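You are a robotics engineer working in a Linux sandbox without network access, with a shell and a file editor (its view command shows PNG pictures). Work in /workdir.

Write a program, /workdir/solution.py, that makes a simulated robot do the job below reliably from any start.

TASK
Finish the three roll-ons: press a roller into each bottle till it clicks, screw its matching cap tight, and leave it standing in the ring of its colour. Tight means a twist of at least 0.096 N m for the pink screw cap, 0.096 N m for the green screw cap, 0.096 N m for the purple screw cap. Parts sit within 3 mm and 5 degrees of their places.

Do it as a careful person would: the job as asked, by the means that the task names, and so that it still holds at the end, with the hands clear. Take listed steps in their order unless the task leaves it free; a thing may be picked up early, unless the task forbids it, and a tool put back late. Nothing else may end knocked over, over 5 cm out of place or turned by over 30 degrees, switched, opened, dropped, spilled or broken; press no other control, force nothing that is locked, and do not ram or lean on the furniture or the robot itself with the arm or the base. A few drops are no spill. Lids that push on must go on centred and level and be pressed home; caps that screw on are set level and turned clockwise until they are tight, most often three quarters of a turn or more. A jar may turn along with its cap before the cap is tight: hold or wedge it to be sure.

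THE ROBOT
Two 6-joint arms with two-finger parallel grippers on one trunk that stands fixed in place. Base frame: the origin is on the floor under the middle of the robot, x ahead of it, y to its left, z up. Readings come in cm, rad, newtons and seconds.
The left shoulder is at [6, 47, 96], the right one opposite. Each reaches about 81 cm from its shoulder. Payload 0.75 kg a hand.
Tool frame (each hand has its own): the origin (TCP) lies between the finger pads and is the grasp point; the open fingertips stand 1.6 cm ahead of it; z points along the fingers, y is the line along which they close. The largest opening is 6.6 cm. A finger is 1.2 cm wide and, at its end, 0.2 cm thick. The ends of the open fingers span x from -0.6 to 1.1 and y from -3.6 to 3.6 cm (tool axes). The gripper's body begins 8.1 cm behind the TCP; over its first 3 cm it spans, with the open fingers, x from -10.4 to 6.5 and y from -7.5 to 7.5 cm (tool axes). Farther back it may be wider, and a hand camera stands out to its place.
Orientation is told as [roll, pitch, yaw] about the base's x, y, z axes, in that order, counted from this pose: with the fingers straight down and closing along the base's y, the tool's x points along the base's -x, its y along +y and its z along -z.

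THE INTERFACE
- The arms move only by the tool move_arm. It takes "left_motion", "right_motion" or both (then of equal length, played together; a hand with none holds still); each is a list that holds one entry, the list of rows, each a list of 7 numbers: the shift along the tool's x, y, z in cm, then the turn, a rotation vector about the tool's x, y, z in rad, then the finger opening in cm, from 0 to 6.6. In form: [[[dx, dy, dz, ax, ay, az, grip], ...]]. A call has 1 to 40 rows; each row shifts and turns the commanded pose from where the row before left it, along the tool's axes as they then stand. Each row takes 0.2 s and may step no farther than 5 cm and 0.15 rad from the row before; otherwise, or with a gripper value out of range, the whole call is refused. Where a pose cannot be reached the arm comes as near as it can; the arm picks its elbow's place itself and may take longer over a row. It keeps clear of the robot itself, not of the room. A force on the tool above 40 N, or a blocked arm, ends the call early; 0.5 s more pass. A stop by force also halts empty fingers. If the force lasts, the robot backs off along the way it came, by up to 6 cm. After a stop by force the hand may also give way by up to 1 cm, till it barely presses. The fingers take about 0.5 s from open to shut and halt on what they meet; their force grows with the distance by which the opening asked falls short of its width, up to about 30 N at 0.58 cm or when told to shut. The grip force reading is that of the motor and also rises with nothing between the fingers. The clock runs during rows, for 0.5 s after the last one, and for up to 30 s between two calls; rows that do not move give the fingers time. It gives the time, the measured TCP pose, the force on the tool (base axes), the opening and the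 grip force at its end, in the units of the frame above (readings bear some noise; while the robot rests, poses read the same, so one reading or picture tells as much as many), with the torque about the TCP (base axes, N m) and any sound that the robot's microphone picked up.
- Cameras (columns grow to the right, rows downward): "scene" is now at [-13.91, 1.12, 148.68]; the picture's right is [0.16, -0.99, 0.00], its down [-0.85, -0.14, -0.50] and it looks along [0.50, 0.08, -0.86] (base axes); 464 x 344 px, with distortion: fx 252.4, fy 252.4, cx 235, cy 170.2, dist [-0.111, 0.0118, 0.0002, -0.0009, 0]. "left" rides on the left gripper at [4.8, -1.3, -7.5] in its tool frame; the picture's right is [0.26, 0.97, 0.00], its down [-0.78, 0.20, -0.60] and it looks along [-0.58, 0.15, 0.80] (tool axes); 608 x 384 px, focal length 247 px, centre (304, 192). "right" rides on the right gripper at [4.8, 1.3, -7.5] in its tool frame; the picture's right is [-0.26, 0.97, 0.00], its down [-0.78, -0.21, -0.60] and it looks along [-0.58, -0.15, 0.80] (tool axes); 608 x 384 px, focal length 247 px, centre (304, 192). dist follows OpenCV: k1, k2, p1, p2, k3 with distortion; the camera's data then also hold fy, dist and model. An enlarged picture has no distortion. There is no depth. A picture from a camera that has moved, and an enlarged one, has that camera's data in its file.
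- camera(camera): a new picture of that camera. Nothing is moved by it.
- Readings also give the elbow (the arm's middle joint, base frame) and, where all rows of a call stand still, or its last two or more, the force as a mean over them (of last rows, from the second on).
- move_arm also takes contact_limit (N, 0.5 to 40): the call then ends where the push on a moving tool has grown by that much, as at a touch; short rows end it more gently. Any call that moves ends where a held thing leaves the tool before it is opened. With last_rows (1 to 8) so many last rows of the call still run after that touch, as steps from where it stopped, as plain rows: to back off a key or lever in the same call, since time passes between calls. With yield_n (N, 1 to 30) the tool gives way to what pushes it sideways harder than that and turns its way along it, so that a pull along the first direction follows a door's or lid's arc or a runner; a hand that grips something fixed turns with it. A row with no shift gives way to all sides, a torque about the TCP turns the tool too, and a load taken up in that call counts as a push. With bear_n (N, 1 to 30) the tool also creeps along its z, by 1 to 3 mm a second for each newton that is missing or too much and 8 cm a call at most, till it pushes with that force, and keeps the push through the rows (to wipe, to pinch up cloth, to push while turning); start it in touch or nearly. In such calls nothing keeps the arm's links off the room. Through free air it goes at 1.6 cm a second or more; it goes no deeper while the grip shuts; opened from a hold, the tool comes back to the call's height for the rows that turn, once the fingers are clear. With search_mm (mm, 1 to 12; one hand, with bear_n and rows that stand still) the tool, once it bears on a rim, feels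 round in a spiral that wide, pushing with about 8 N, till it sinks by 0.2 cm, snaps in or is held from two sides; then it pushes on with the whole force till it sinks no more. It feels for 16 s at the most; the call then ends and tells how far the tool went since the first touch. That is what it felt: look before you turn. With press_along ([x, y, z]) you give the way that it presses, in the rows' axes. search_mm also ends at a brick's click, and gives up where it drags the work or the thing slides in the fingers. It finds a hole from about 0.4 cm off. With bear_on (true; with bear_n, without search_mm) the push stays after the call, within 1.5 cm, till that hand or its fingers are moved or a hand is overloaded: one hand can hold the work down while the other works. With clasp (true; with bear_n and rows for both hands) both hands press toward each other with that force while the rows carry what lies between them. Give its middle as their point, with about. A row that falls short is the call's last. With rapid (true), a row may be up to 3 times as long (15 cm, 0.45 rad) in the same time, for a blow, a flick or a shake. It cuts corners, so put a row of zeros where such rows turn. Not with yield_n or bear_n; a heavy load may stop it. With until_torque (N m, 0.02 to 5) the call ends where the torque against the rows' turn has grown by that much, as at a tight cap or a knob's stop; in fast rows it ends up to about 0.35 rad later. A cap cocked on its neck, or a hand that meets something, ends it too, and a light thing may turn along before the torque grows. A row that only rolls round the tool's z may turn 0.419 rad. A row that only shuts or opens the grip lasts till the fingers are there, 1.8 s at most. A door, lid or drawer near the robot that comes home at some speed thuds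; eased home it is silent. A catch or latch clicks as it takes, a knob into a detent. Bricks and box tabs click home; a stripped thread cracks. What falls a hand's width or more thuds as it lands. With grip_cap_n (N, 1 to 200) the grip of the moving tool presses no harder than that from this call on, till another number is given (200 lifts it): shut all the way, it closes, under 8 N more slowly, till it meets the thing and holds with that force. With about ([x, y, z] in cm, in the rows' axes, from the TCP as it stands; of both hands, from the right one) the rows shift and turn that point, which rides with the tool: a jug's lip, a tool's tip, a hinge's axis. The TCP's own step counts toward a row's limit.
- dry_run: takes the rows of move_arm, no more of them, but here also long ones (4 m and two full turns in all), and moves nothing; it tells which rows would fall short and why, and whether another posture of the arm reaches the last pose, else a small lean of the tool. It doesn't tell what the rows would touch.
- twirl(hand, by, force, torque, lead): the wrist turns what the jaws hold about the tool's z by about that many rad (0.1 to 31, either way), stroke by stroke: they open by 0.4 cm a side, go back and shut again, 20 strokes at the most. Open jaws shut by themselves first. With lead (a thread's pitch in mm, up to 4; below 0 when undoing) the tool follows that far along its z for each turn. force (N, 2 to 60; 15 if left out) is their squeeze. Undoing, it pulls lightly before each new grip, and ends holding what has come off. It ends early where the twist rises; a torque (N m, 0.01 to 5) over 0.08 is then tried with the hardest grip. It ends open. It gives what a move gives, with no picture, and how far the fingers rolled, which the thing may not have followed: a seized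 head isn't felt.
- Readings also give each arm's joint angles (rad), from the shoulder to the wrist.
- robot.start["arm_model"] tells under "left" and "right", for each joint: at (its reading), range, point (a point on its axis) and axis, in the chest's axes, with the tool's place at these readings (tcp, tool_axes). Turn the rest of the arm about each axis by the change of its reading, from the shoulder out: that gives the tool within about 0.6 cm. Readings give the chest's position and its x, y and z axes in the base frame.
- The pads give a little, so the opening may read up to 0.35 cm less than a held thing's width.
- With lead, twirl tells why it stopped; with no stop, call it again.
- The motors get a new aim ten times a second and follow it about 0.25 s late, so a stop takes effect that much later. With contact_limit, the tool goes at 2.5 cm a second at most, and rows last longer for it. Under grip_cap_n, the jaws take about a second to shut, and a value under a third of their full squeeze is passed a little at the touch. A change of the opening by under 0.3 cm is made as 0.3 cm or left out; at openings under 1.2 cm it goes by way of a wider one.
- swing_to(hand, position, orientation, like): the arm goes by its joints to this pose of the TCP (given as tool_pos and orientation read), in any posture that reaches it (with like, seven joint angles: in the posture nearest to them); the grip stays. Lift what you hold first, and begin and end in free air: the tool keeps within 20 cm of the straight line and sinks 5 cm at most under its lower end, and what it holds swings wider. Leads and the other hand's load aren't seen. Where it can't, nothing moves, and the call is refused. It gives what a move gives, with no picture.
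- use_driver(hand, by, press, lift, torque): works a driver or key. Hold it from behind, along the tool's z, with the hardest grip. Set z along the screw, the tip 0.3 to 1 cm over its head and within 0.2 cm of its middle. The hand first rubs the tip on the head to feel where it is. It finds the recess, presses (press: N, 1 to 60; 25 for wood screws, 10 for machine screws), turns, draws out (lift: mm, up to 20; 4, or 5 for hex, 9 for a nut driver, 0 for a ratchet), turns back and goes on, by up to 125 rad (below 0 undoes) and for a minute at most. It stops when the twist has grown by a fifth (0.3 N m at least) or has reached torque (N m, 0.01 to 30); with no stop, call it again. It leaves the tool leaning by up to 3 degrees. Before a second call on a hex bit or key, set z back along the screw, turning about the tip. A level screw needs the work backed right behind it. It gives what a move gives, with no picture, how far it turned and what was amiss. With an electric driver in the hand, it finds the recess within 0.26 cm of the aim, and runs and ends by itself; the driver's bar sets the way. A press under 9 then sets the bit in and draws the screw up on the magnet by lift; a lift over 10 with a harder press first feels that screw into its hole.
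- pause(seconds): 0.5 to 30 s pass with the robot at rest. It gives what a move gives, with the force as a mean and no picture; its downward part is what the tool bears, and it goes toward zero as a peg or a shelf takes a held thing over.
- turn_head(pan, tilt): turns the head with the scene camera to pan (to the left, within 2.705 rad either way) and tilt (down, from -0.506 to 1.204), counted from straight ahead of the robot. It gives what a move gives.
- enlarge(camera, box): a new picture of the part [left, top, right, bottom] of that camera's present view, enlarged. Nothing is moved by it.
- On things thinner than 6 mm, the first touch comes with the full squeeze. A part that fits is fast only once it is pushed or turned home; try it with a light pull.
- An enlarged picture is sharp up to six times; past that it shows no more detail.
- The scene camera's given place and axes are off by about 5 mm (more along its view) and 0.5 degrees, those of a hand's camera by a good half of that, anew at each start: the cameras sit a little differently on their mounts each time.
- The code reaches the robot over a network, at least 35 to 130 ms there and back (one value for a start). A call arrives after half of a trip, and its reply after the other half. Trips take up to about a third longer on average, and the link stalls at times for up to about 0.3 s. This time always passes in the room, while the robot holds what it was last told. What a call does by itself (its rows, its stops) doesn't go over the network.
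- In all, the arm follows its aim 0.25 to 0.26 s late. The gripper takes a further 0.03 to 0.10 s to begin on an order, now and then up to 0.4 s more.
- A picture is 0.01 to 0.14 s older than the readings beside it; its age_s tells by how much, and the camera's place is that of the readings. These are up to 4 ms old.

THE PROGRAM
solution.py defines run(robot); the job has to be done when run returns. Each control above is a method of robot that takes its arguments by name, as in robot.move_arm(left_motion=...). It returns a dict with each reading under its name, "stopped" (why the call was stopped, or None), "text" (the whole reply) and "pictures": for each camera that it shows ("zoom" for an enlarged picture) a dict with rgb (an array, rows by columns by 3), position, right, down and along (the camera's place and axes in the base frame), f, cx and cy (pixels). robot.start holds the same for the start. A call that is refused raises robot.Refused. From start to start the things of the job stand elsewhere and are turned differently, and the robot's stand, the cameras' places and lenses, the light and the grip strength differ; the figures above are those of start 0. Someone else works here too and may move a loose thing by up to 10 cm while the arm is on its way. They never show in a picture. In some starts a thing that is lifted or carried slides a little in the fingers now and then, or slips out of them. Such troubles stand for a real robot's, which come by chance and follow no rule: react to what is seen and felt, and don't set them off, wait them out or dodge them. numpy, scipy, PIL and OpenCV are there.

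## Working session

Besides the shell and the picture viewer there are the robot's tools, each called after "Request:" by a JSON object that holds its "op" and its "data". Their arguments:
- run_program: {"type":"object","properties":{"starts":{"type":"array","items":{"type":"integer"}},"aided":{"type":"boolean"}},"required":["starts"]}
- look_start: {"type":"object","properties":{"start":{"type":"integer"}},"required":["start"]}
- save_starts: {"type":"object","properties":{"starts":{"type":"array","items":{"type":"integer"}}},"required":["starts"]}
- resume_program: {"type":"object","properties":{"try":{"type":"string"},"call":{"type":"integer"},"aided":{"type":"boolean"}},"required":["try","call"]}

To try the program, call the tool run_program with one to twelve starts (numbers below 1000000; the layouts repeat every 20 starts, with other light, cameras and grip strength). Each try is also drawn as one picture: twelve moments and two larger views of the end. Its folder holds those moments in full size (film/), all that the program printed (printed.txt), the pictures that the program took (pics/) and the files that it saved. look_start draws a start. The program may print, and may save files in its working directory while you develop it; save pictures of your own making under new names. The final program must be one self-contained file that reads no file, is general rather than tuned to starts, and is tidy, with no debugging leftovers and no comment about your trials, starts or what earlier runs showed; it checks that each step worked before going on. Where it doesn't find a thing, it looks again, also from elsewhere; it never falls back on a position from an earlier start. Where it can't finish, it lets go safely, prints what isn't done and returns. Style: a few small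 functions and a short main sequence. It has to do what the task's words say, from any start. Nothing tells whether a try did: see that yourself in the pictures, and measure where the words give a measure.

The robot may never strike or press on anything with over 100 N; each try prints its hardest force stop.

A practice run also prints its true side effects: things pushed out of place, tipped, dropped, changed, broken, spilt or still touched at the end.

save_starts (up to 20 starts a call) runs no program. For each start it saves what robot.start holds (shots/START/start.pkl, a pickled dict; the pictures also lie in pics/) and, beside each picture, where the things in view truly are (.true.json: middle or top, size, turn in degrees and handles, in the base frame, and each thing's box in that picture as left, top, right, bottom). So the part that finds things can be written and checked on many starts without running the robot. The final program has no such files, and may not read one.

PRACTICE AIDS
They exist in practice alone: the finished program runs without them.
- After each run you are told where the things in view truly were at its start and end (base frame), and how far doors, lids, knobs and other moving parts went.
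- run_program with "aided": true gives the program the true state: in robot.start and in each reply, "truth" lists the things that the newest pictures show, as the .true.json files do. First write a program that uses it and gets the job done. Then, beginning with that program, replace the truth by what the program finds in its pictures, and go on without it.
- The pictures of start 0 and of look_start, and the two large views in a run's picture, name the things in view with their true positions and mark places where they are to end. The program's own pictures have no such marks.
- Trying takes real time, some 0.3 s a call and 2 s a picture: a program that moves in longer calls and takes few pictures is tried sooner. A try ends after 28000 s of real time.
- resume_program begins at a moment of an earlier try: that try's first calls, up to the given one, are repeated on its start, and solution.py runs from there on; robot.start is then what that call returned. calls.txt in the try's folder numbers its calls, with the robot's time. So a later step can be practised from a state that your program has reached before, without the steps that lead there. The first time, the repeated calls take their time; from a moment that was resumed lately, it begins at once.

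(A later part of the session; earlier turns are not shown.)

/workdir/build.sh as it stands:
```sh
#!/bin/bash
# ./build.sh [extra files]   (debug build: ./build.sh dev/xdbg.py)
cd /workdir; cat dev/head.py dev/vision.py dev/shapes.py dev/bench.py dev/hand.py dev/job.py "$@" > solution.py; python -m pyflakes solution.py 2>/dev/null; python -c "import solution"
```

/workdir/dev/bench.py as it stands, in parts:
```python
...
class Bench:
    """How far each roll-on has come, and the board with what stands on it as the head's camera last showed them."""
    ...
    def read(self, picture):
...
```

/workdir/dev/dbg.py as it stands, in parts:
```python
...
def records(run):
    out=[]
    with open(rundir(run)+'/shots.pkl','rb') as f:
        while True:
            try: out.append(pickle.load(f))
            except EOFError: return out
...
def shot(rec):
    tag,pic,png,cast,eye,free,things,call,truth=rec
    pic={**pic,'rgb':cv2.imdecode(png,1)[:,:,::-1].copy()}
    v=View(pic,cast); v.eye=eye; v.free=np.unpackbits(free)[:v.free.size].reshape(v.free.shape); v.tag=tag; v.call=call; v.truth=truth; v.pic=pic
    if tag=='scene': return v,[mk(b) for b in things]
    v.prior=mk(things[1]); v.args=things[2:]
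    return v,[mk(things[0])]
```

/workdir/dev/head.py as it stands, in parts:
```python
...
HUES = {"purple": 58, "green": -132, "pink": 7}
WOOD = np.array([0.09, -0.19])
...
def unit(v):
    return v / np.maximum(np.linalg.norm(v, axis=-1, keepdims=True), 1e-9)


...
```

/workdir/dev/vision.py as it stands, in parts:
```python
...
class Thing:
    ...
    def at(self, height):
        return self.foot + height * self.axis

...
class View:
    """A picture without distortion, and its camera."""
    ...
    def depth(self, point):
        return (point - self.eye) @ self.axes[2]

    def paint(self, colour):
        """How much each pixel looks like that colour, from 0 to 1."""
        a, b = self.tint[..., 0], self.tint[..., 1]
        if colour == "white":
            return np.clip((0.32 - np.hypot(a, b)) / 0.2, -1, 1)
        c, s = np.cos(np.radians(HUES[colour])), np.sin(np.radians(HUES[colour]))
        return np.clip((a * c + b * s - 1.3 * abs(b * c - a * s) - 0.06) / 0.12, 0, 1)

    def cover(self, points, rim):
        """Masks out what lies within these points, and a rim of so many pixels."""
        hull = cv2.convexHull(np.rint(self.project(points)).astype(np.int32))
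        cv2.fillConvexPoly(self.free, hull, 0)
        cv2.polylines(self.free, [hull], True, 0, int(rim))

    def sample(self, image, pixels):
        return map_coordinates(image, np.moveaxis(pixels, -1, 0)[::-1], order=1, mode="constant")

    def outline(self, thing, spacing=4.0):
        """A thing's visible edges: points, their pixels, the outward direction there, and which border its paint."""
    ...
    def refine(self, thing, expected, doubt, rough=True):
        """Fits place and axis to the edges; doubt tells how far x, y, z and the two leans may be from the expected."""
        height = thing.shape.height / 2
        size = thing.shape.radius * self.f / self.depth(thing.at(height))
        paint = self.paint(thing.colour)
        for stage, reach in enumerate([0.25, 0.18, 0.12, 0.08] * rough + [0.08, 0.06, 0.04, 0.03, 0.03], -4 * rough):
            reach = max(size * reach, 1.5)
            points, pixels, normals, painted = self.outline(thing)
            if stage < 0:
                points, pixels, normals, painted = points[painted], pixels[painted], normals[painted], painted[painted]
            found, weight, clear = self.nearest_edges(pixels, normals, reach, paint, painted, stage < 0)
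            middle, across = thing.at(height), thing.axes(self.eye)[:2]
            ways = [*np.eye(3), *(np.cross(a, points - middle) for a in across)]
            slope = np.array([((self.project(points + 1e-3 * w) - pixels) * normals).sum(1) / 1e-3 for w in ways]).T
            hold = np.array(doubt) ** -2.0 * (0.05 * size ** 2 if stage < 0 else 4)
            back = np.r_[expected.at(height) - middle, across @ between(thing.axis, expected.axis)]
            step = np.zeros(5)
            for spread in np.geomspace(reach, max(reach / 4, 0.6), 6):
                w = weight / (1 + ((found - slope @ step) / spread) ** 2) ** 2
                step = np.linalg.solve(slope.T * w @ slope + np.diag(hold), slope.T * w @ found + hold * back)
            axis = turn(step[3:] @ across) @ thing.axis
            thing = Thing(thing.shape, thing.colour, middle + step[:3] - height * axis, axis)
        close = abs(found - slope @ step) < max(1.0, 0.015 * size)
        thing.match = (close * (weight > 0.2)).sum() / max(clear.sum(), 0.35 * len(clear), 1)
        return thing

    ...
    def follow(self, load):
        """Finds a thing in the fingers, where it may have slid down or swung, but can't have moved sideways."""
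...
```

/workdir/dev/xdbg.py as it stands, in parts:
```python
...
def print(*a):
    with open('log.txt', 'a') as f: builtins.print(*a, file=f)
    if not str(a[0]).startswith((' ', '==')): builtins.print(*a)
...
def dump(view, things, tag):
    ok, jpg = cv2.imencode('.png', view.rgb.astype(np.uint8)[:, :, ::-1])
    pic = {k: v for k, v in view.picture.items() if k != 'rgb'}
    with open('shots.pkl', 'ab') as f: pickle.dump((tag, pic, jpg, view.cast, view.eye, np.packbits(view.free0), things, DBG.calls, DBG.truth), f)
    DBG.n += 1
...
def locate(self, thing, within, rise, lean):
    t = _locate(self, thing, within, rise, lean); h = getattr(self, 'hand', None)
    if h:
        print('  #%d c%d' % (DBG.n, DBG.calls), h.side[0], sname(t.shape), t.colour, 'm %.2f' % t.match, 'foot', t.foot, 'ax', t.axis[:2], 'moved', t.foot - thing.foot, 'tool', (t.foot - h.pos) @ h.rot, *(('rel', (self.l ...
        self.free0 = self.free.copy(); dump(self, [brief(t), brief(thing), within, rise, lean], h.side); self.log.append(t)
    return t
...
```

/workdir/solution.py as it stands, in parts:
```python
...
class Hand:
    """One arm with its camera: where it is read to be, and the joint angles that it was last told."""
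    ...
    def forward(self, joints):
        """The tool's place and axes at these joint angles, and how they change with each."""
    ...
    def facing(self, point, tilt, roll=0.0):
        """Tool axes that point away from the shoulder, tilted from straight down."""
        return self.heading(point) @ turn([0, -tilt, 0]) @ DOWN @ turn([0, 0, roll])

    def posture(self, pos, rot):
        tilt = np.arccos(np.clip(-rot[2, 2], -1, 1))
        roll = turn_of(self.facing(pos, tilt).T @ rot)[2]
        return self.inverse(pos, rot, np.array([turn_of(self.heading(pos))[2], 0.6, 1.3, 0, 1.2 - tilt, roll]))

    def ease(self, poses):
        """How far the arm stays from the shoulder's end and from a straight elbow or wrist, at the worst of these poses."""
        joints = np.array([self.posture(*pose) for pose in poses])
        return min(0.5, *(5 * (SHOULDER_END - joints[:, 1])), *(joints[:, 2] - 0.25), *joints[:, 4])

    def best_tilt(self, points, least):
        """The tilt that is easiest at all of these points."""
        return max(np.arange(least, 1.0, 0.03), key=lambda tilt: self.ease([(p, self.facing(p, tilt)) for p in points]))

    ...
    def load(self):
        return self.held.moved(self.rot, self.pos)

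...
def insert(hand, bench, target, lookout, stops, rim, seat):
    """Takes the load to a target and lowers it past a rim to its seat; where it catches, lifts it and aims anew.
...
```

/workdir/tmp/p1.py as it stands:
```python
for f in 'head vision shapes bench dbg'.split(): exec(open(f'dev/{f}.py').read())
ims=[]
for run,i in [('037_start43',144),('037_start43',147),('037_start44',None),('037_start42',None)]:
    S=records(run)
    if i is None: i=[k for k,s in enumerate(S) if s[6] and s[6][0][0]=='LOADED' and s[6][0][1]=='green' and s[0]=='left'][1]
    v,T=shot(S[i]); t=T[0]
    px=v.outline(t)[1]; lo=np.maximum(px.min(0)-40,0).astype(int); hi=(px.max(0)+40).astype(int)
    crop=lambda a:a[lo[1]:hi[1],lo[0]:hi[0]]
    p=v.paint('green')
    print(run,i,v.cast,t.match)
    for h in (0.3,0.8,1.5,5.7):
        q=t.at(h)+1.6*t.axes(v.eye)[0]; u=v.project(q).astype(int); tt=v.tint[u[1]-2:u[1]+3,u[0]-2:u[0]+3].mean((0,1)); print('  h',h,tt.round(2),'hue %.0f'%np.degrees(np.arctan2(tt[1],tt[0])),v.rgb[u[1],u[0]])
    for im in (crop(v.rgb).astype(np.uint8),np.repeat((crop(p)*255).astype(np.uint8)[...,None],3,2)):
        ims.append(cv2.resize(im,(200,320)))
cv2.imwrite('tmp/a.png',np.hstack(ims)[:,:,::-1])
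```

View /workdir/tmp/a.png

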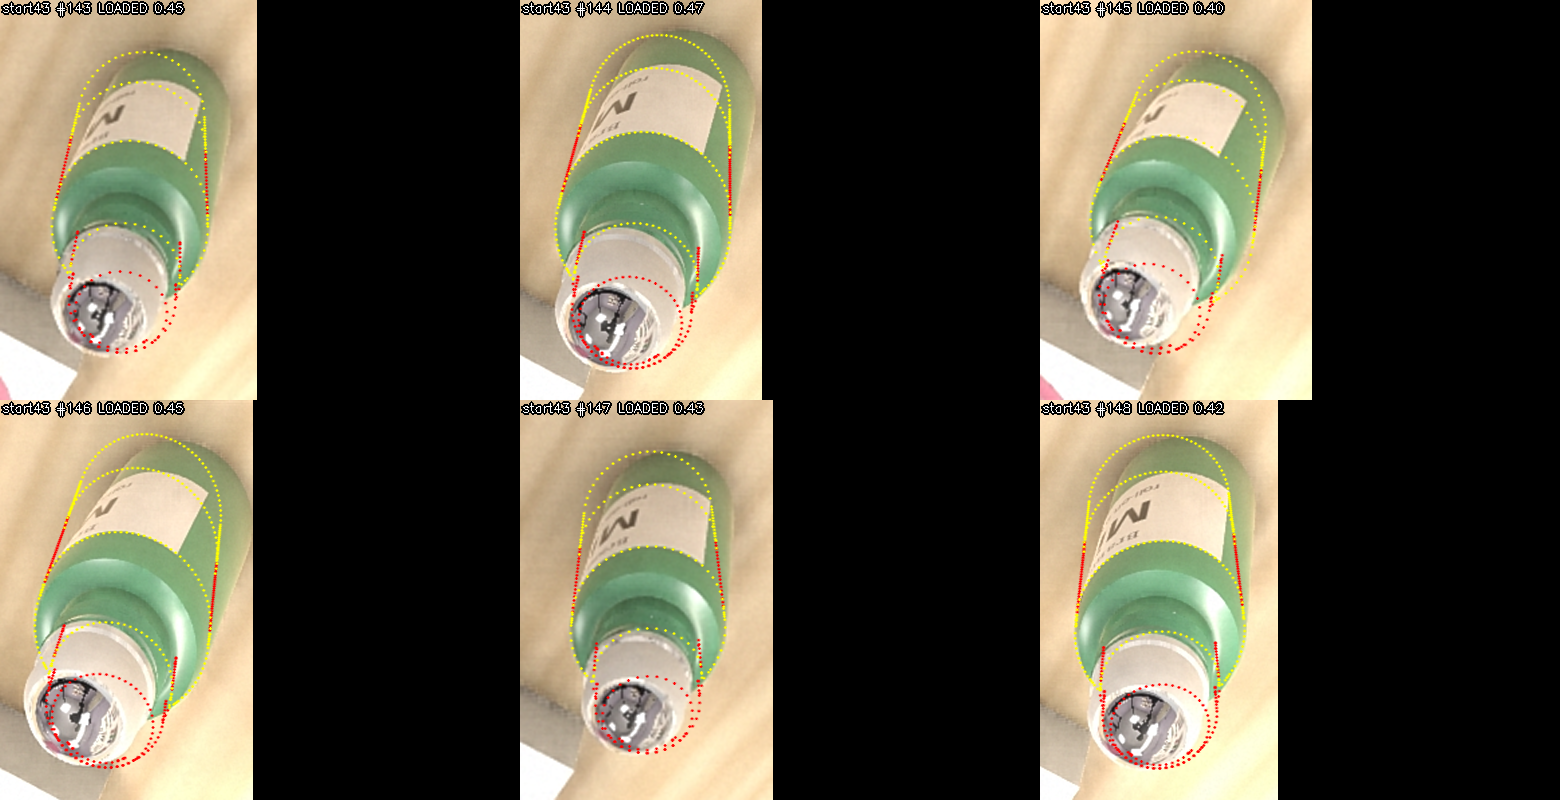

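```bash
cd /workdir && sed -i 's/v.cast,t.match/S[i][3],t.match/' tmp/p1.py && python tmp/p1.py
```

```text
037_start43 144 [-0.01 -0.01] 0.47058823529411764
  h 0.3 [ 0.  -0.3] hue -90 [125. 127.  91.]
  h 0.8 [-0.03 -0.31] hue -96 [130. 135.  96.]
  h 1.5 [-0.07 -0.31] hue -103 [126. 137.  97.]
  h 5.7 [-0.21 -0.32] hue -123 [117. 148. 105.]
037_start43 147 [-0.01 -0.01] 0.43006993006993005
  h 0.3 [ 0.11 -0.25] hue -66 [153. 137. 108.]
  h 0.8 [ 0.01 -0.29] hue -88 [109. 111.  80.]
  h 1.5 [-0.04 -0.31] hue -98 [117. 125.  90.]
  h 5.7 [-0.2  -0.32] hue -123 [108. 138.  97.]
037_start44 133 [ 0.03 -0.  ] 0.7468085106382979
  h 0.3 [-0.05 -0.29] hue -100 [ 97. 100.  73.]
  h 0.8 [-0.1  -0.31] hue -109 [ 97. 105.  75.]
  h 1.5 [-0.15 -0.32] hue -115 [ 98. 111.  78.]
  h 5.7 [-0.29 -0.32] hue -132 [ 89. 118.  83.]
037_start42 151 [-0.03  0.03] 0.7145877378435518
  h 0.3 [-0.02 -0.29] hue -94 [ 95. 102.  74.]
  h 0.8 [-0.09 -0.33] hue -105 [100. 115.  82.]
  h 1.5 [-0.13 -0.34] hue -111 [102. 120.  85.]
  h 5.7 [-0.29 -0.35] hue -130 [ 93. 131.  93.]
```

View /workdir/tmp/a.png

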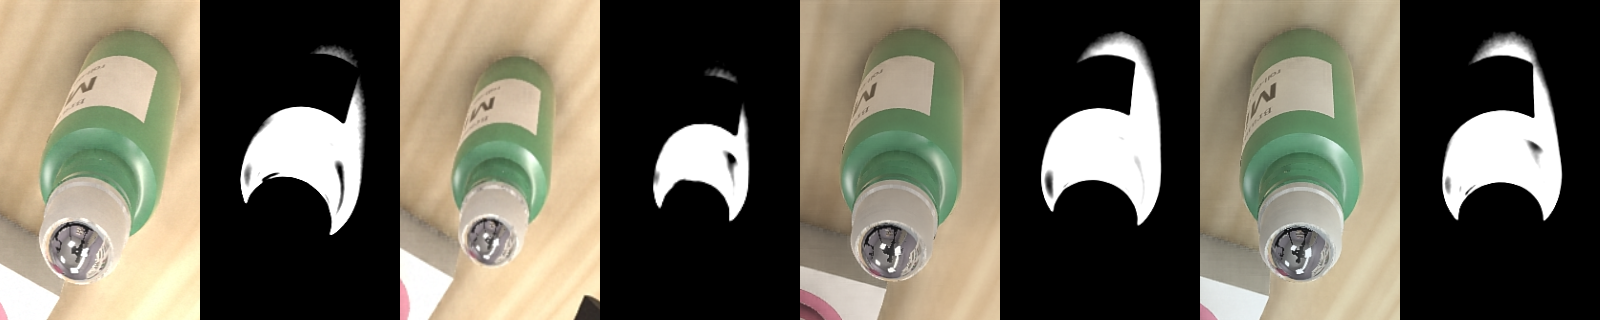

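```bash
cd /workdir && nproc && cat > tmp/p2.py <<'E'
import os; os.environ['OMP_NUM_THREADS']='1'; os.environ['OPENBLAS_NUM_THREADS']='1'
for f in 'head vision shapes bench dbg'.split(): exec(open(f'dev/{f}.py').read())
cv2.setNumThreads(1)
from multiprocessing import Pool
import collections
def job(run):
    out=[]
    for i,s in enumerate(records(run)):
        if s[0]=='scene' or s[6][0][4]<0.55 or s[6][0][1]=='white': continue
        v,T=shot(s); t=T[0]
        P,u,n,pa=v.outline(t)
        h=(P-t.foot)@t.axis
        inn=u-n*(0.15*v.f/v.depth(t.foot)); ok=pa&(v.sample(v.free,inn)>0)
        tt=np.c_[v.sample(v.tint[...,0],inn),v.sample(v.tint[...,1],inn)]
        kind='ring' if t.name=='RING' else 'cap' if t.name=='CAP' else 'bottle'
        for part,m in ([('foot',h<2),('upper',(h>5.4)&(h<6.5))] if kind=='bottle' else [('all',h>-9)]):
            if (ok&m).sum()>5: out.append((t.colour,kind,part,np.median(tt[ok&m],0)))
        o=u+n*(0.3*v.f/v.depth(t.foot))
        if kind=='cap' and abs(t.foot[2]-75)<1.5: out.append(('wood','','',np.median(np.c_[v.sample(v.tint[...,0],o),v.sample(v.tint[...,1],o)],0)))
    return out
D=collections.defaultdict(list)
with Pool() as p:
    for o in p.map(job,[d[5:] for d in sorted(glob.glob('runs/03[5-7]_*'))]):
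        for c,k,pt,t in o: D[c,k,pt].append(t)
for k,v in sorted(D.items()):
    v=np.array(v); print(*k,len(v),'hue',np.percentile(np.degrees(np.arctan2(v[:,1],v[:,0])),[2,10,50,90,98]).round(),'mag',np.percentile(np.hypot(*v.T),[2,50,98]))
E
time python tmp/p2.py
```

```text
2
green bottle foot 657 hue [-140. -130.  -99.  -89.  -80.] mag [0.2  0.29 0.38]
green bottle upper 744 hue [-146. -143. -136. -121. -111.] mag [0.19 0.34 0.44]
green cap all 225 hue [-144. -141. -133. -127. -123.] mag [0.35 0.4  0.47]
green ring all 117 hue [-147. -146. -145. -141. -135.] mag [0.36 0.41 0.45]
pink bottle foot 748 hue [-59. -31. -22.  -1.   6.] mag [0.17 0.29 0.4 ]
pink bottle upper 769 hue [-4.  1.  8. 12. 15.] mag [0.24 0.34 0.39]
pink cap all 241 hue [-4. -2.  5. 12. 15.] mag [0.37 0.39 0.44]
pink ring all 118 hue [ 7. 12. 15. 16. 18.] mag [0.2  0.36 0.41]
purple bottle foot 633 hue [-57. -29.   9.  51.  62.] mag [0.14 0.19 0.37]
purple bottle upper 646 hue [39. 48. 59. 65. 69.] mag [0.17 0.32 0.42]
purple cap all 231 hue [46. 49. 57. 63. 65.] mag [0.34 0.39 0.44]
purple ring all 115 hue [56. 62. 65. 67. 68.] mag [0.39 0.43 0.48]
wood   302 hue [-92. -68. -62. -58. -56.] mag [0.19 0.22 0.28]
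real	0m18.977s
user	0m34.250s
sys	0m2.162s
```

```bash
cd /workdir && cat > tmp/p3.py <<'E'
import os; os.environ['OMP_NUM_THREADS']='1'; os.environ['OPENBLAS_NUM_THREADS']='1'
for f in 'head vision shapes bench dbg'.split(): exec(open(f'dev/{f}.py').read())
cv2.setNumThreads(1)
from multiprocessing import Pool
import collections
H0=dict(HUES); paint0=View.paint; refine0=View.refine
def share(self,colour):
    if colour=='white': return paint0(self,colour)
    n=unit(np.array([-WOOD[1],WOOD[0]]))*np.sign(HUES[colour]+65)
    return np.clip((self.tint@n-0.04)/0.16,0,1)
def refineC(self,*a,**k):
    self.paint=lambda c: share(self,c)
    try: return refine0(self,*a,**k)
    finally: del self.paint
def setv(name):
    HUES.update(H0); View.refine=refine0
    if name=='B': HUES.update(green=-120,pink=0,purple=48)
    if name=='C': View.refine=refineC
def job(run):
    out=[]
    for i,s in enumerate(records(run)):
        if s[0]=='scene' or s[6][0][1]=='white' or tuple(s[6][2:])==(.8,.8,.06): continue
        if s[6][0][4]>0.58 and i%14: continue
        v,T=shot(s); r=[T[0]]
        for name in sys.argv[2]:
            setv(name); r.append(v.locate(v.prior,*v.args))
        out.append((run,i,T[0].name,T[0].colour,[t.match for t in r],[np.linalg.norm(t.at(t.shape.height)-r[0].at(t.shape.height)) for t in r[1:]]))
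    return out
with Pool() as p: R=sum(p.map(job,[d[5:] for d in sorted(glob.glob('runs/%s_*'%sys.argv[1]))],1),[])
pickle.dump(R,open('tmp/p3.pkl','wb'))
D=collections.defaultdict(list)
for run,i,n,c,m,d in R: D[n,c,m[0]>0.58].append(m+d)
for k,v in sorted(D.items()):
    v=np.array(v); n=len(sys.argv[2])+1; print(*k,len(v),'mean',v[:,:n].mean(0),'<.5',(v[:,:n]<0.5).sum(0),'moved',np.median(v[:,n:],0),v[:,n:].max(0))
E
time python tmp/p3.py '03[5-7]' BC
```

```text
CAP green False 2 mean [0.25 0.25 0.25] <.5 [2 2 2] moved [0. 0.] [0. 0.]
CAP green True 9 mean [0.96 0.96 0.96] <.5 [0 0 0] moved [0. 0.] [0. 0.]
CAP pink False 4 mean [0.21 0.21 0.21] <.5 [4 4 4] moved [0. 0.] [0.   0.01]
CAP pink True 9 mean [0.94 0.94 0.94] <.5 [0 0 0] moved [0. 0.] [0. 0.]
CAP purple False 3 mean [0.22 0.22 0.22] <.5 [3 3 3] moved [0. 0.] [0.02 0.  ]
CAP purple True 1 mean [0.96 0.97 0.97] <.5 [0 0 0] moved [0. 0.] [0. 0.]
LOADED green False 41 mean [0.45 0.57 0.74] <.5 [36 20  0] moved [0.35 0.45] [1.99 2.29]
LOADED green True 18 mean [0.77 0.77 0.77] <.5 [0 0 0] moved [0. 0.] [0.01 0.01]
LOADED pink True 23 mean [0.79 0.79 0.79] <.5 [0 0 0] moved [0. 0.] [0.09 0.06]
LOADED purple True 22 mean [0.81 0.81 0.81] <.5 [0 0 0] moved [0. 0.] [0.01 0.03]
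LOOSE green False 4 mean [0.49 0.55 0.6 ] <.5 [2 1 1] moved [0.15 0.36] [1.94 0.55]
LOOSE green True 7 mean [0.74 0.77 0.81] <.5 [0 0 0] moved [0.   0.02] [0.12 0.12]
LOOSE pink True 6 mean [0.87 0.87 0.87] <.5 [0 0 0] moved [0. 0.] [0. 0.]
LOOSE purple False 4 mean [0.57 0.6  0.81] <.5 [0 0 0] moved [0.04 0.13] [0.12 0.56]
LOOSE purple True 2 mean [0.71 0.74 0.77] <.5 [0 0 0] moved [0.61 0.58] [1.21 1.16]
OPEN green True 17 mean [0.74 0.74 0.74] <.5 [0 0 0] moved [0. 0.] [0.24 0.24]
OPEN pink True 19 mean [0.78 0.78 0.79] <.5 [0 0 0] moved [0.   0.02] [0.02 0.1 ]
OPEN purple True 1 mean [0.78 0.77 0.78] <.5 [0 0 0] moved [0. 0.] [0. 0.]
PLUGGED green False 1 mean [0.57 0.56 0.62] <.5 [0 0 0] moved [0.17 0.23] [0.17 0.23]
PLUGGED green True 2 mean [0.63 0.61 0.63] <.5 [0 0 0] moved [0.02 0.08] [0.04 0.13]
RING green False 2 mean [0.3 0.3 0.3] <.5 [2 2 2] moved [0. 0.] [0. 0.]
RING green True 12 mean [0.97 0.97 0.97] <.5 [0 0 0] moved [0. 0.] [0. 0.]
RING pink True 19 mean [0.74 0.74 0.74] <.5 [0 0 0] moved [0. 0.] [0.01 0.02]
RING purple True 8 mean [0.96 0.96 0.96] <.5 [0 0 0] moved [0. 0.] [0. 0.]
TIGHT green True 8 mean [0.73 0.73 0.73] <.5 [0 0 0] moved [0. 0.] [0.01 0.08]
TIGHT pink True 4 mean [0.76 0.76 0.76] <.5 [0 0 0] moved [0. 0.] [0. 0.]
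TIGHT purple True 14 mean [0.74 0.73 0.73] <.5 [0 0 0] moved [0. 0.] [0. 0.]
TRUNK green False 1 mean [0.46 0.63 0.64] <.5 [1 0 0] moved [0.49 0.49] [0.49 0.49]
TRUNK green True 8 mean [0.82 0.83 0.83] <.5 [0 0 0] moved [0. 0.] [0.1  0.02]
TRUNK pink False 1 mean [0.53 0.53 0.53] <.5 [0 0 0] moved [0. 0.] [0. 0.]
TRUNK pink True 10 mean [0.86 0.86 0.86] <.5 [0 0 0] moved [0. 0.] [0.01 0.  ]
TRUNK purple False 1 mean [0.28 0.77 0.77] <.5 [1 0 0] moved [0.89 0.88] [0.89 0.88]
TRUNK purple True 6 mean [0.78 0.78 0.78] <.5 [0 0 0] moved [0. 0.] [0.01 0.  ]
real	2m2.046s
user	3m53.103s
sys	0m0.:00s
```

```bash
cd /workdir && python - <<'E'
s=open('dev/vision.py').read()
s=s.replace('''    def cover(self, points, rim):''','''    def stain(self, colour):
        """Like paint, but it takes in the parts of a thing that mirror the board."""
        if colour == "white":
            return self.paint(colour)
        away = unit(WOOD[::-1] * [-1, 1]) * (-1 if colour == "green" else 1)
        return np.clip((self.tint @ away - 0.04) / 0.16, 0, 1)

    def cover(self, points, rim):''')
s=s.replace("        paint = self.paint(thing.colour)\n        for stage","        paint = self.stain(thing.colour)\n        for stage")
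open('dev/vision.py','w').write(s)
E
cat > tmp/p4.py <<'E'
import os; os.environ['OMP_NUM_THREADS']='1'; os.environ['OPENBLAS_NUM_THREADS']='1'
for f in 'head vision shapes bench dbg'.split(): exec(open(f'dev/{f}.py').read())
cv2.setNumThreads(1)
from multiprocessing import Pool
import collections
stain0=View.stain
def job(run):
    out=[]; k=0
    for i,s in enumerate(records(run)):
        if s[0]=='scene':
            k+=1
            if k%4: continue
            v,T=shot(s); r=[]
            for f in (View.paint,stain0):
                View.stain=f; b=Bench()
                for t in T:
                    if t.shape.name=='bottle': b.states[t.colour]=t.shape
                b.read(v.pic); r.append({(t.shape.name,t.colour):(t.merit,t.foot) for t in b.things if t.colour!='white'})
            for key in set(r[0])|set(r[1]):
                if key in r[0] and key in r[1]: out.append((('survey',)+key,r[0][key][0],r[1][key][0],np.linalg.norm(r[0][key][1]-r[1][key][1])))
                else: print('differs',run,i,key,[x.get(key) for x in r])
        elif tuple(s[6][2:])==(.8,.8,.06) and s[6][0][1]!='white' and (i%6==0 or s[6][0][4]<0.66):
            v,T=shot(s); View.stain=stain0; t=v.follow(v.prior)
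            out.append((('load',T[0].name,t.colour),T[0].match,t.match,np.linalg.norm(t.foot-T[0].foot)))
    return out
with Pool() as p: R=sum(p.map(job,[d[5:] for d in sorted(glob.glob('runs/%s_*'%sys.argv[1]))],1),[])
D=collections.defaultdict(list)
for k,*v in R: D[k].append(v)
for k,v in sorted(D.items()):
    v=np.array(v); print(*k,len(v),'mean',v[:,:2].mean(0),'min',v[:,:2].min(0),'moved %.2f %.2f'%(np.median(v[:,2]),v[:,2].max()))
E
time python tmp/p4.py '03[6-7]'
```

```text
load CAP green 1 mean [0.93 0.93] min [0.93 0.93] moved 0.00 0.00
load CAP pink 2 mean [0.96 0.96] min [0.96 0.96] moved 0.00 0.00
load CAP purple 2 mean [0.95 0.96] min [0.91 0.92] moved 0.00 0.00
load TIGHT green 2 mean [0.72 0.72] min [0.71 0.71] moved 0.00 0.00
load TIGHT pink 1 mean [0.8 0.8] min [0.8 0.8] moved 0.00 0.00
load TIGHT purple 1 mean [0.79 0.79] min [0.79 0.79] moved 0.00 0.00
survey bottle green 57 mean [0.39 0.39] min [0.24 0.24] moved 0.00 0.00
survey bottle pink 57 mean [0.41 0.41] min [0.27 0.27] moved 0.00 0.00
survey bottle purple 57 mean [0.49 0.49] min [0.29 0.29] moved 0.00 0.00
survey cap green 46 mean [0.65 0.65] min [0.48 0.48] moved 0.00 0.00
survey cap pink 28 mean [0.7 0.7] min [0.49 0.49] moved 0.00 0.00
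survey cap purple 5 mean [0.66 0.66] min [0.55 0.55] moved 0.00 0.00
survey ring green 52 mean [0.25 0.25] min [0.14 0.14] moved 0.00 0.05
survey ring pink 35 mean [0.33 0.33] min [0.1 0.1] moved 0.00 0.01
survey ring purple 14 mean [0.21 0.21] min [0.16 0.16] moved 0.00 0.01
real	1m19.690s
user	2m28.788s
sys	0m0.418s
```

```bash
cd /workdir && grep -n "stain" dev/vision.py; ./build.sh && cat > tmp/r4.py <<'E'
import sys; sys.path.insert(0,'.')
from solution import *
import pickle
class R: start=pickle.load(open('shots/0/start.pkl','rb'))
h=Hand(R,'right'); np.set_printoptions(precision=2,suppress=True)
print(h.pivots[:2])
for z in (76.2,77.2):
  for r in (55,60,65,68,70,72,73,74,75,76,77,78,82):
    p=h.pivots[0]*[1,1,0]+[r*np.cos(.4),r*np.sin(.4),z]
    t=h.best_tilt([p],0.2); q=h.posture(p,h.facing(p,t))
    print(z,r,'tilt %.2f ease %.2f'%(t,h.ease([(p,h.facing(p,t))])),q,'res %.2f'%np.linalg.norm(h.forward(q)[0]-p))
E
python tmp/r4.py; grep -h -A12 "== shift.*cap" runs/03[5-7]*/log.txt | grep -E "grip r" | cut -c1-110; grep -h "survey" runs/03[5-7]*/log.txt | grep "#0 " | grep -o "CAPgr\[[^]]*\]" | tr -d 'CAPgr[]' | awk '{printf "%.1f ", sqrt(($1-6)^2+($2+47)^2)}'
```

```text
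124:    def stain(self, colour):
202:        paint = self.stain(thing.colour)
[[  5.99 -47.01  91.18]
 [  5.99 -47.01  95.99]]
76.2 55 tilt 0.20 ease 0.50 [ 0.4   0.82  1.33  0.    0.79 -0.  ] res 0.00
76.2 60 tilt 0.20 ease 0.50 [ 0.4   0.99  0.98 -0.    0.97 -0.  ] res 0.00
76.2 65 tilt 0.35 ease 0.50 [ 0.4   1.11  0.76 -0.    0.92 -0.  ] res 0.00
76.2 68 tilt 0.56 ease 0.50 [ 0.4   1.11  0.84  0.    0.64 -0.  ] res 0.00
76.2 70 tilt 0.71 ease 0.44 [ 0.4   1.12  0.87  0.    0.44 -0.  ] res 0.00
76.2 72 tilt 0.86 ease 0.26 [ 0.4   1.16  0.86  0.    0.26 -0.  ] res 0.00
76.2 73 tilt 0.95 ease 0.14 [ 0.4   1.19  0.85  0.    0.15 -0.  ] res 0.00
76.2 74 tilt 0.98 ease -0.09 [ 0.4   1.24  0.77  0.    0.15 -0.  ] res 0.00
76.2 75 tilt 0.98 ease -0.39 [ 0.4   1.3   0.65  0.    0.22 -0.  ] res 0.00
76.2 76 tilt 0.98 ease -0.84 [ 0.4   1.39  0.46  0.    0.31 -0.  ] res 0.00
76.2 77 tilt 0.20 ease -0.96 [ 0.4   1.41  0.1  -0.    1.42 -0.  ] res 12.45
76.2 78 tilt 0.20 ease -0.95 [ 0.4   1.41  0.1  -0.    1.43 -0.  ] res 13.44
76.2 82 tilt 0.20 ease -0.90 [ 0.4   1.4   0.1  -0.    1.43 -0.  ] res 17.42
77.2 55 tilt 0.20 ease 0.50 [ 0.4   0.8   1.33  0.    0.81 -0.  ] res 0.00
77.2 60 tilt 0.20 ease 0.50 [ 0.4   0.98  0.97 -0.    0.99 -0.  ] res 0.00
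77.2 65 tilt 0.35 ease 0.50 [ 0.4   1.09  0.76 -0.    0.93 -0.  ] res 0.00
77.2 68 tilt 0.53 ease 0.50 [ 0.4   1.11  0.79  0.    0.72 -0.  ] res 0.00
77.2 70 tilt 0.68 ease 0.50 [ 0.4   1.12  0.83  0.    0.51 -0.  ] res 0.00
77.2 72 tilt 0.83 ease 0.33 [ 0.4   1.15  0.84  0.    0.33 -0.  ] res 0.00
77.2 73 tilt 0.92 ease 0.21 [ 0.4   1.17  0.84  0.    0.21 -0.  ] res 0.00
77.2 74 tilt 0.98 ease 0.04 [ 0.4   1.21  0.79  0.    0.16 -0.  ] res 0.00
77.2 75 tilt 0.98 ease -0.26 [ 0.4   1.27  0.67  0.    0.22 -0.  ] res 0.00
77.2 76 tilt 0.98 ease -0.67 [ 0.4   1.35  0.5   0.    0.31 -0.  ] res 0.00
77.2 77 tilt 0.20 ease -0.89 [ 0.4   1.4   0.1  -0.    1.44 -0.  ] res 12.45
77.2 78 tilt 0.20 ease -0.88 [ 0.4   1.4   0.1  -0.    1.44 -0.  ] res 13.44
77.2 82 tilt 0.20 ease -0.84 [ 0.4   1.39  0.1  -0.    1.44 -0.  ] res 17.42
    grip r t 973.3 pos [ 73.75 -21.79  78.27] q [ 0.86  0.29 -0.02] lead [  2 -14  -1  15  -6 -17] F [-7.3, -3
    grip r t 950.9 pos [ 74.28 -22.83  78.3 ] q [ 0.83  0.32 -0.08] lead [  1 -36  -2  13  -8 -16] F [0.4, -1.
72.6 72.1 71.4 73.2 70.6 71.2 72.7 73.2 73.3 72.0 70.9 72.6 71.2 73.3 72.8 72.5 72.0 71.7 72.1 71.8 73.0 71.9 
```

```bash
cd /workdir && cat dev/e12.py | head -40; sed -n '840,856p' runs/037_start45/calls.txt; sed -n '375,386p' runs/037_start45/log.txt | cut -c1-220
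```

```text
def drive(h, way):
    before = h.joints
    lead, asked = h.told - before, abs(way) > [0.0005, 0.001, 0.001, 0.002, 0.001, 0.004]
    taut = np.where(way > 0, np.maximum(lead, h.slack[1]), np.minimum(lead, h.slack[0]))
    taut = before + np.where(asked, taut, lead)
    h.steer(taut, taut + way, pace=0.3)
    h.learn(way * asked, before)
def nudge(h, shift, js):
    rates = h.forward(h.joints)[2]; way = np.zeros(6)
    way[js] = np.linalg.solve(rates[:3, js], shift)
    if -0.004 < way[1] < 0: way[1] = 0
    drive(h, way)
def run(robot):
    hands = left, right = Hand(robot, "left"), Hand(robot, "right")
    left.mate, right.mate = right, left; left.park(); right.park(); np.set_printoptions(precision=2, suppress=True, linewidth=200)
    for h, p, tilt in ((right, np.array([46, 2, 88.]), 0.75), (left, np.array([44, 8, 88.]), 0.2)):
        rot = h.facing(p, tilt); H = h.heading(p)
        h.swing(p + 3 * UP, rot)
        for name, js in (('full', None), ('012', [0, 1, 2]), ('014', [0, 1, 4]), ('314', [3, 1, 4])):
            rng = np.random.default_rng(1); E = []; D = []
            for rep in range(4):
                h.glide(p + 3 * UP, rot); h.reach(p, rot, 0.2, 0.4); r0 = h.rot
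                for k in range(3):
                    goal = h.pos + np.r_[rng.uniform(-0.22, 0.22, 2), 0]; e = []
                    for t in range(2):
                        if js: nudge(h, (goal - h.pos) * [1, 1, 0], js)
                        else: h.glide(np.r_[goal[:2], h.pos[2]], r0)
                        e += list((h.pos - goal) @ H)
                    E.append(e)
                    for t in range(2):
                        goal = np.r_[goal[:2], h.pos[2] - 0.45]
                        if js: nudge(h, goal - h.pos, js)
                        else: h.glide(goal, r0, 0.3)
                        D.append(np.r_[(h.pos - goal) @ H, np.linalg.norm(turn_of(h.rot @ r0.T))])
            E, D = np.array(E), np.array(D)
            print(h.side, name, 'aim rms', np.sqrt((E ** 2).mean(0)), 'max', abs(E).max(0), '| down rms', np.sqrt((D ** 2).mean(0))[:3], 'max', abs(D).max(0))
        h.park()
840 1239.1 s enlarge
841 1240.7 s move_arm
842 1241.7 s move_arm
843 1243.7 s move_arm
844 1243.8 s enlarge
845 1244.9 s move_arm
846 1246.1 s move_arm
847 1248.0 s move_arm
848 1249.6 s move_arm
849 1250.6 s move_arm
850 1253.0 s swing_to
851 1254.2 s turn_head
852 1254.3 s camera
853 1254.4 s enlarge
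854 1258.6 s swing_to
855 1259.7 s move_arm
856 1261.5 s move_arm
  #162 c835 survey level 74.0 TIGpu[63.  -7.8] 0.45 LOAgr[41.2  8.8] 0.36 TIGpi[55.3  0.2] 0.52 CAPgr[ 74.9 -22.1] 0.59 RINgr[58.1 -3.7] 0.19
        true mint bottle [40.8, 7.8, 78.7] yaw -49.0 tilt 0
== set_cap call 835 cpu 91 the green bottle
== shift call 835 cpu 91 the green cap
  #163 c839 r CAP green m 0.99 foot [ 74.39 -23.8   75.58] ax [-0.02 -0.01] moved [-0.47 -1.71  1.65] tool [ 0.75 -1.35 10.46]
  #164 c840 r CAP green m 0.96 foot [ 74.36 -23.8   75.6 ] ax [-0.02 -0.01] moved [0.01 0.02 0.02] tool [ 0.76 -1.34 10.4 ]
    ! 841 move_arm t 1240.7 right hand out of reach, approached as far as the arm can: row 3 (row 3: the arm can't take that pose from this posture; short by 0.7 cm and 0.0 rad)
    ! 842 move_arm t 1241.7 right hand out of reach, approached as far as the arm can: row 2 (row 2: the arm can't take that pose from this posture; short by 0.6 cm and 0.0 rad)
  #165 c844 r CAP green m 0.33 foot [ 74.35 -23.79  75.46] ax [-0.02 -0.01] moved [-0.    0.03 -0.08] tool [2.16 0.02 7.61]
Trouble: the green cap is not seen where it was
== clear_hands call 844 cpu 92
    release r t 1248.0 pos [ 65.54 -27.57  83.77] q [ 1.55  0.04 -1.08] lead [   1  -64   16  440  -10 -438] F [5.8, 0.7, -4.3] Tz 0.08 op 5.47 
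```

```bash
cd /workdir && cat > tmp/r4.py <<'E'
import sys; sys.path.insert(0,'.')
from solution import *
import pickle
class R: start=pickle.load(open('shots/0/start.pkl','rb'))
h=Hand(R,'right'); np.set_printoptions(precision=2,suppress=True,linewidth=200)
for r in (70,71,72,73,74):
  for t in (0.65,0.7,0.75,0.8,0.85,0.9,0.95):
    p=h.pivots[0]*[1,1,0]+[r*np.cos(.4),r*np.sin(.4),78.2]; rot=h.facing(p,t)
    Q=np.array([h.posture(p-b*rot[:,2],rot) for b in (0,2.5,5.5,11)]+[h.posture(np.r_[(p-11*rot[:,2])[:2],94],rot)])
    print(r,t,'shoulder %.3f elbow %.2f'%(Q[0,1],Q[0,2]),'wrist',Q[:,4])
E
python tmp/r4.py; grep -c "take that pose" runs/03[5-7]*/log.txt | grep -v ":0"; grep -h "out of reach" runs/03[5-7]*/log.txt | grep -v start45 | grep "^    !" | cut -c1-200 | sort | awk '{print}' | head -30
```

```text
70 0.65 shoulder 1.114 elbow 0.79 wrist [0.59 0.55 0.52 0.5  0.68]
70 0.7 shoulder 1.086 elbow 0.87 wrist [0.49 0.45 0.41 0.39 0.58]
70 0.75 shoulder 1.064 elbow 0.94 wrist [0.39 0.35 0.31 0.29 0.48]
70 0.8 shoulder 1.049 elbow 1.00 wrist [0.3  0.25 0.22 0.19 0.39]
70 0.85 shoulder 1.037 elbow 1.05 wrist [0.21 0.16 0.12 0.08 0.29]
70 0.9 shoulder 1.030 elbow 1.09 wrist [ 0.12  0.07  0.03 -0.02  0.2 ]
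70 0.95 shoulder 1.027 elbow 1.13 wrist [ 0.04 -0.02 -0.06 -0.12  0.11]
71 0.65 shoulder 1.176 elbow 0.66 wrist [0.65 0.6  0.56 0.53 0.71]
71 0.7 shoulder 1.139 elbow 0.76 wrist [0.54 0.49 0.45 0.42 0.61]
71 0.75 shoulder 1.112 elbow 0.84 wrist [0.44 0.39 0.35 0.32 0.51]
71 0.8 shoulder 1.092 elbow 0.91 wrist [0.35 0.29 0.25 0.21 0.41]
71 0.85 shoulder 1.077 elbow 0.96 wrist [0.25 0.2  0.15 0.11 0.32]
71 0.9 shoulder 1.068 elbow 1.01 wrist [0.16 0.11 0.06 0.01 0.22]
71 0.95 shoulder 1.063 elbow 1.05 wrist [ 0.08  0.02 -0.03 -0.09  0.13]
72 0.65 shoulder 1.263 elbow 0.49 wrist [0.74 0.65 0.6  0.56 0.74]
72 0.7 shoulder 1.205 elbow 0.63 wrist [0.61 0.54 0.49 0.45 0.64]
72 0.75 shoulder 1.167 elbow 0.72 wrist [0.5  0.43 0.39 0.34 0.53]
72 0.8 shoulder 1.141 elbow 0.80 wrist [0.4  0.33 0.29 0.24 0.44]
72 0.85 shoulder 1.122 elbow 0.87 wrist [0.3  0.24 0.19 0.14 0.34]
72 0.9 shoulder 1.109 elbow 0.92 wrist [0.21 0.15 0.09 0.03 0.25]
72 0.95 shoulder 1.101 elbow 0.97 wrist [ 0.12  0.06 -0.   -0.07  0.16]
73 0.65 shoulder 1.425 elbow 0.16 wrist [0.91 0.72 0.65 0.6  0.78]
73 0.7 shoulder 1.304 elbow 0.42 wrist [0.72 0.6  0.53 0.48 0.67]
73 0.75 shoulder 1.239 elbow 0.58 wrist [0.58 0.49 0.43 0.37 0.56]
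73 0.8 shoulder 1.200 elbow 0.68 wrist [0.46 0.38 0.32 0.27 0.46]
73 0.85 shoulder 1.174 elbow 0.76 wrist [0.36 0.28 0.22 0.16 0.37]
73 0.9 shoulder 1.156 elbow 0.83 wrist [0.26 0.19 0.13 0.06 0.27]
73 0.95 shoulder 1.145 elbow 0.88 wrist [ 0.17  0.1   0.03 -0.04  0.18]
74 0.65 shoulder 1.441 elbow 0.12 wrist [0.93 0.85 0.71 0.64 0.82]
74 0.7 shoulder 1.412 elbow 0.20 wrist [0.83 0.67 0.58 0.52 0.7 ]
74 0.75 shoulder 1.368 elbow 0.32 wrist [0.71 0.55 0.47 0.41 0.59]
74 0.8 shoulder 1.280 elbow 0.52 wrist [0.54 0.43 0.36 0.3  0.49]
74 0.85 shoulder 1.239 elbow 0.63 wrist [0.43 0.33 0.26 0.19 0.39]
74 0.9 shoulder 1.213 elbow 0.71 wrist [0.32 0.23 0.16 0.09 0.3 ]
74 0.95 shoulder 1.196 elbow 0.77 wrist [ 0.22  0.14  0.07 -0.01  0.2 ]
runs/037_start45/log.txt:3
    ! 114 move_arm t 157.7 right hand out of reach, approached as far as the arm can: row 3 (row 3: joint 2 at its end (1 is at the shoulder); short by 1.0 cm and 0.017 rad)
    ! 841 move_arm t 1240.7 right hand out of reach, approached as far as the arm can: row 3 (row 3: the arm can't take that pose from this posture; short by 0.7 cm and 0.0 rad)
    ! 842 move_arm t 1241.7 right hand out of reach, approached as far as the arm can: row 2 (row 2: the arm can't take that pose from this posture; short by 0.6 cm and 0.0 rad)
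    ! 849 move_arm t 1250.6 right hand out of reach, approached as far as the arm can: row 2 (row 2: the arm can't take that pose from this posture; short by 2.0 cm and 0.0 rad)
    ! 860 move_arm t 1265.8 right hand out of reach, approached as far as the arm can: row 2 (row 2: joint 2 at its end (1 is at the shoulder); short by 0.8 cm and 0.035 rad)
    ! 869 move_arm t 1286.9 right hand out of reach, approached as far as the arm can: row 17 (row 17: the arm would meet the robot's body; short by 0.3 cm and 0.0 rad)
    ! 870 move_arm t 1287.7 right hand out of reach, approached as far as the arm can: row 1 (row 1: the arm would meet the robot's body; short by 1.0 cm and 0.0 rad)
    ! 881 move_arm t 1321.6 right hand out of reach, approached as far as the arm can: row 5 (row 5: the arm would meet the robot's body; short by 0.5 cm and 0.0 rad)
    ! 882 move_arm t 1322.4 right hand out of reach, approached as far as the arm can: row 1 (row 1: the arm would meet the robot's body; short by 1.0 cm and 0.0 rad)
    ! 888 move_arm t 1347.3 right hand out of reach, approached as far as the arm can: row 5 (row 5: the arm would meet the robot's body; short by 0.9 cm and 0.0 rad)
    ! 889 move_arm t 1348.0 right hand out of reach, approached as far as the arm can: row 1 (row 1: the arm would meet the robot's body; short by 1.0 cm and 0.0 rad)
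    ! 893 move_arm t 1353.1 right hand out of reach, approached as far as the arm can: row 2 (row 2: the arm would meet the robot's body; short by 1.5 cm and 0.0 rad)
    ! 894 move_arm t 1354.0 right hand out of reach, approached as far as the arm can: row 2 (row 2: the arm would meet the robot's body; short by 1.7 cm and 0.0 rad)
    ! 936 move_arm t 1414.4 right hand out of reach, approached as far as the arm can: row 2 (row 2: joint 2 at its end (1 is at the shoulder); short by 0.5 cm and 0.035 rad)
    ! 949 move_arm t 1439.0 right hand out of reach, approached as far as the arm can: row 15 (row 15: the arm would meet the robot's body; short by 0.9 cm and 0.0 rad)
    ! 950 move_arm t 1439.7 right hand out of reach, approached as far as the arm can: row 1 (row 1: the arm would meet the robot's body; short by 0.9 cm and 0.0 rad)
```

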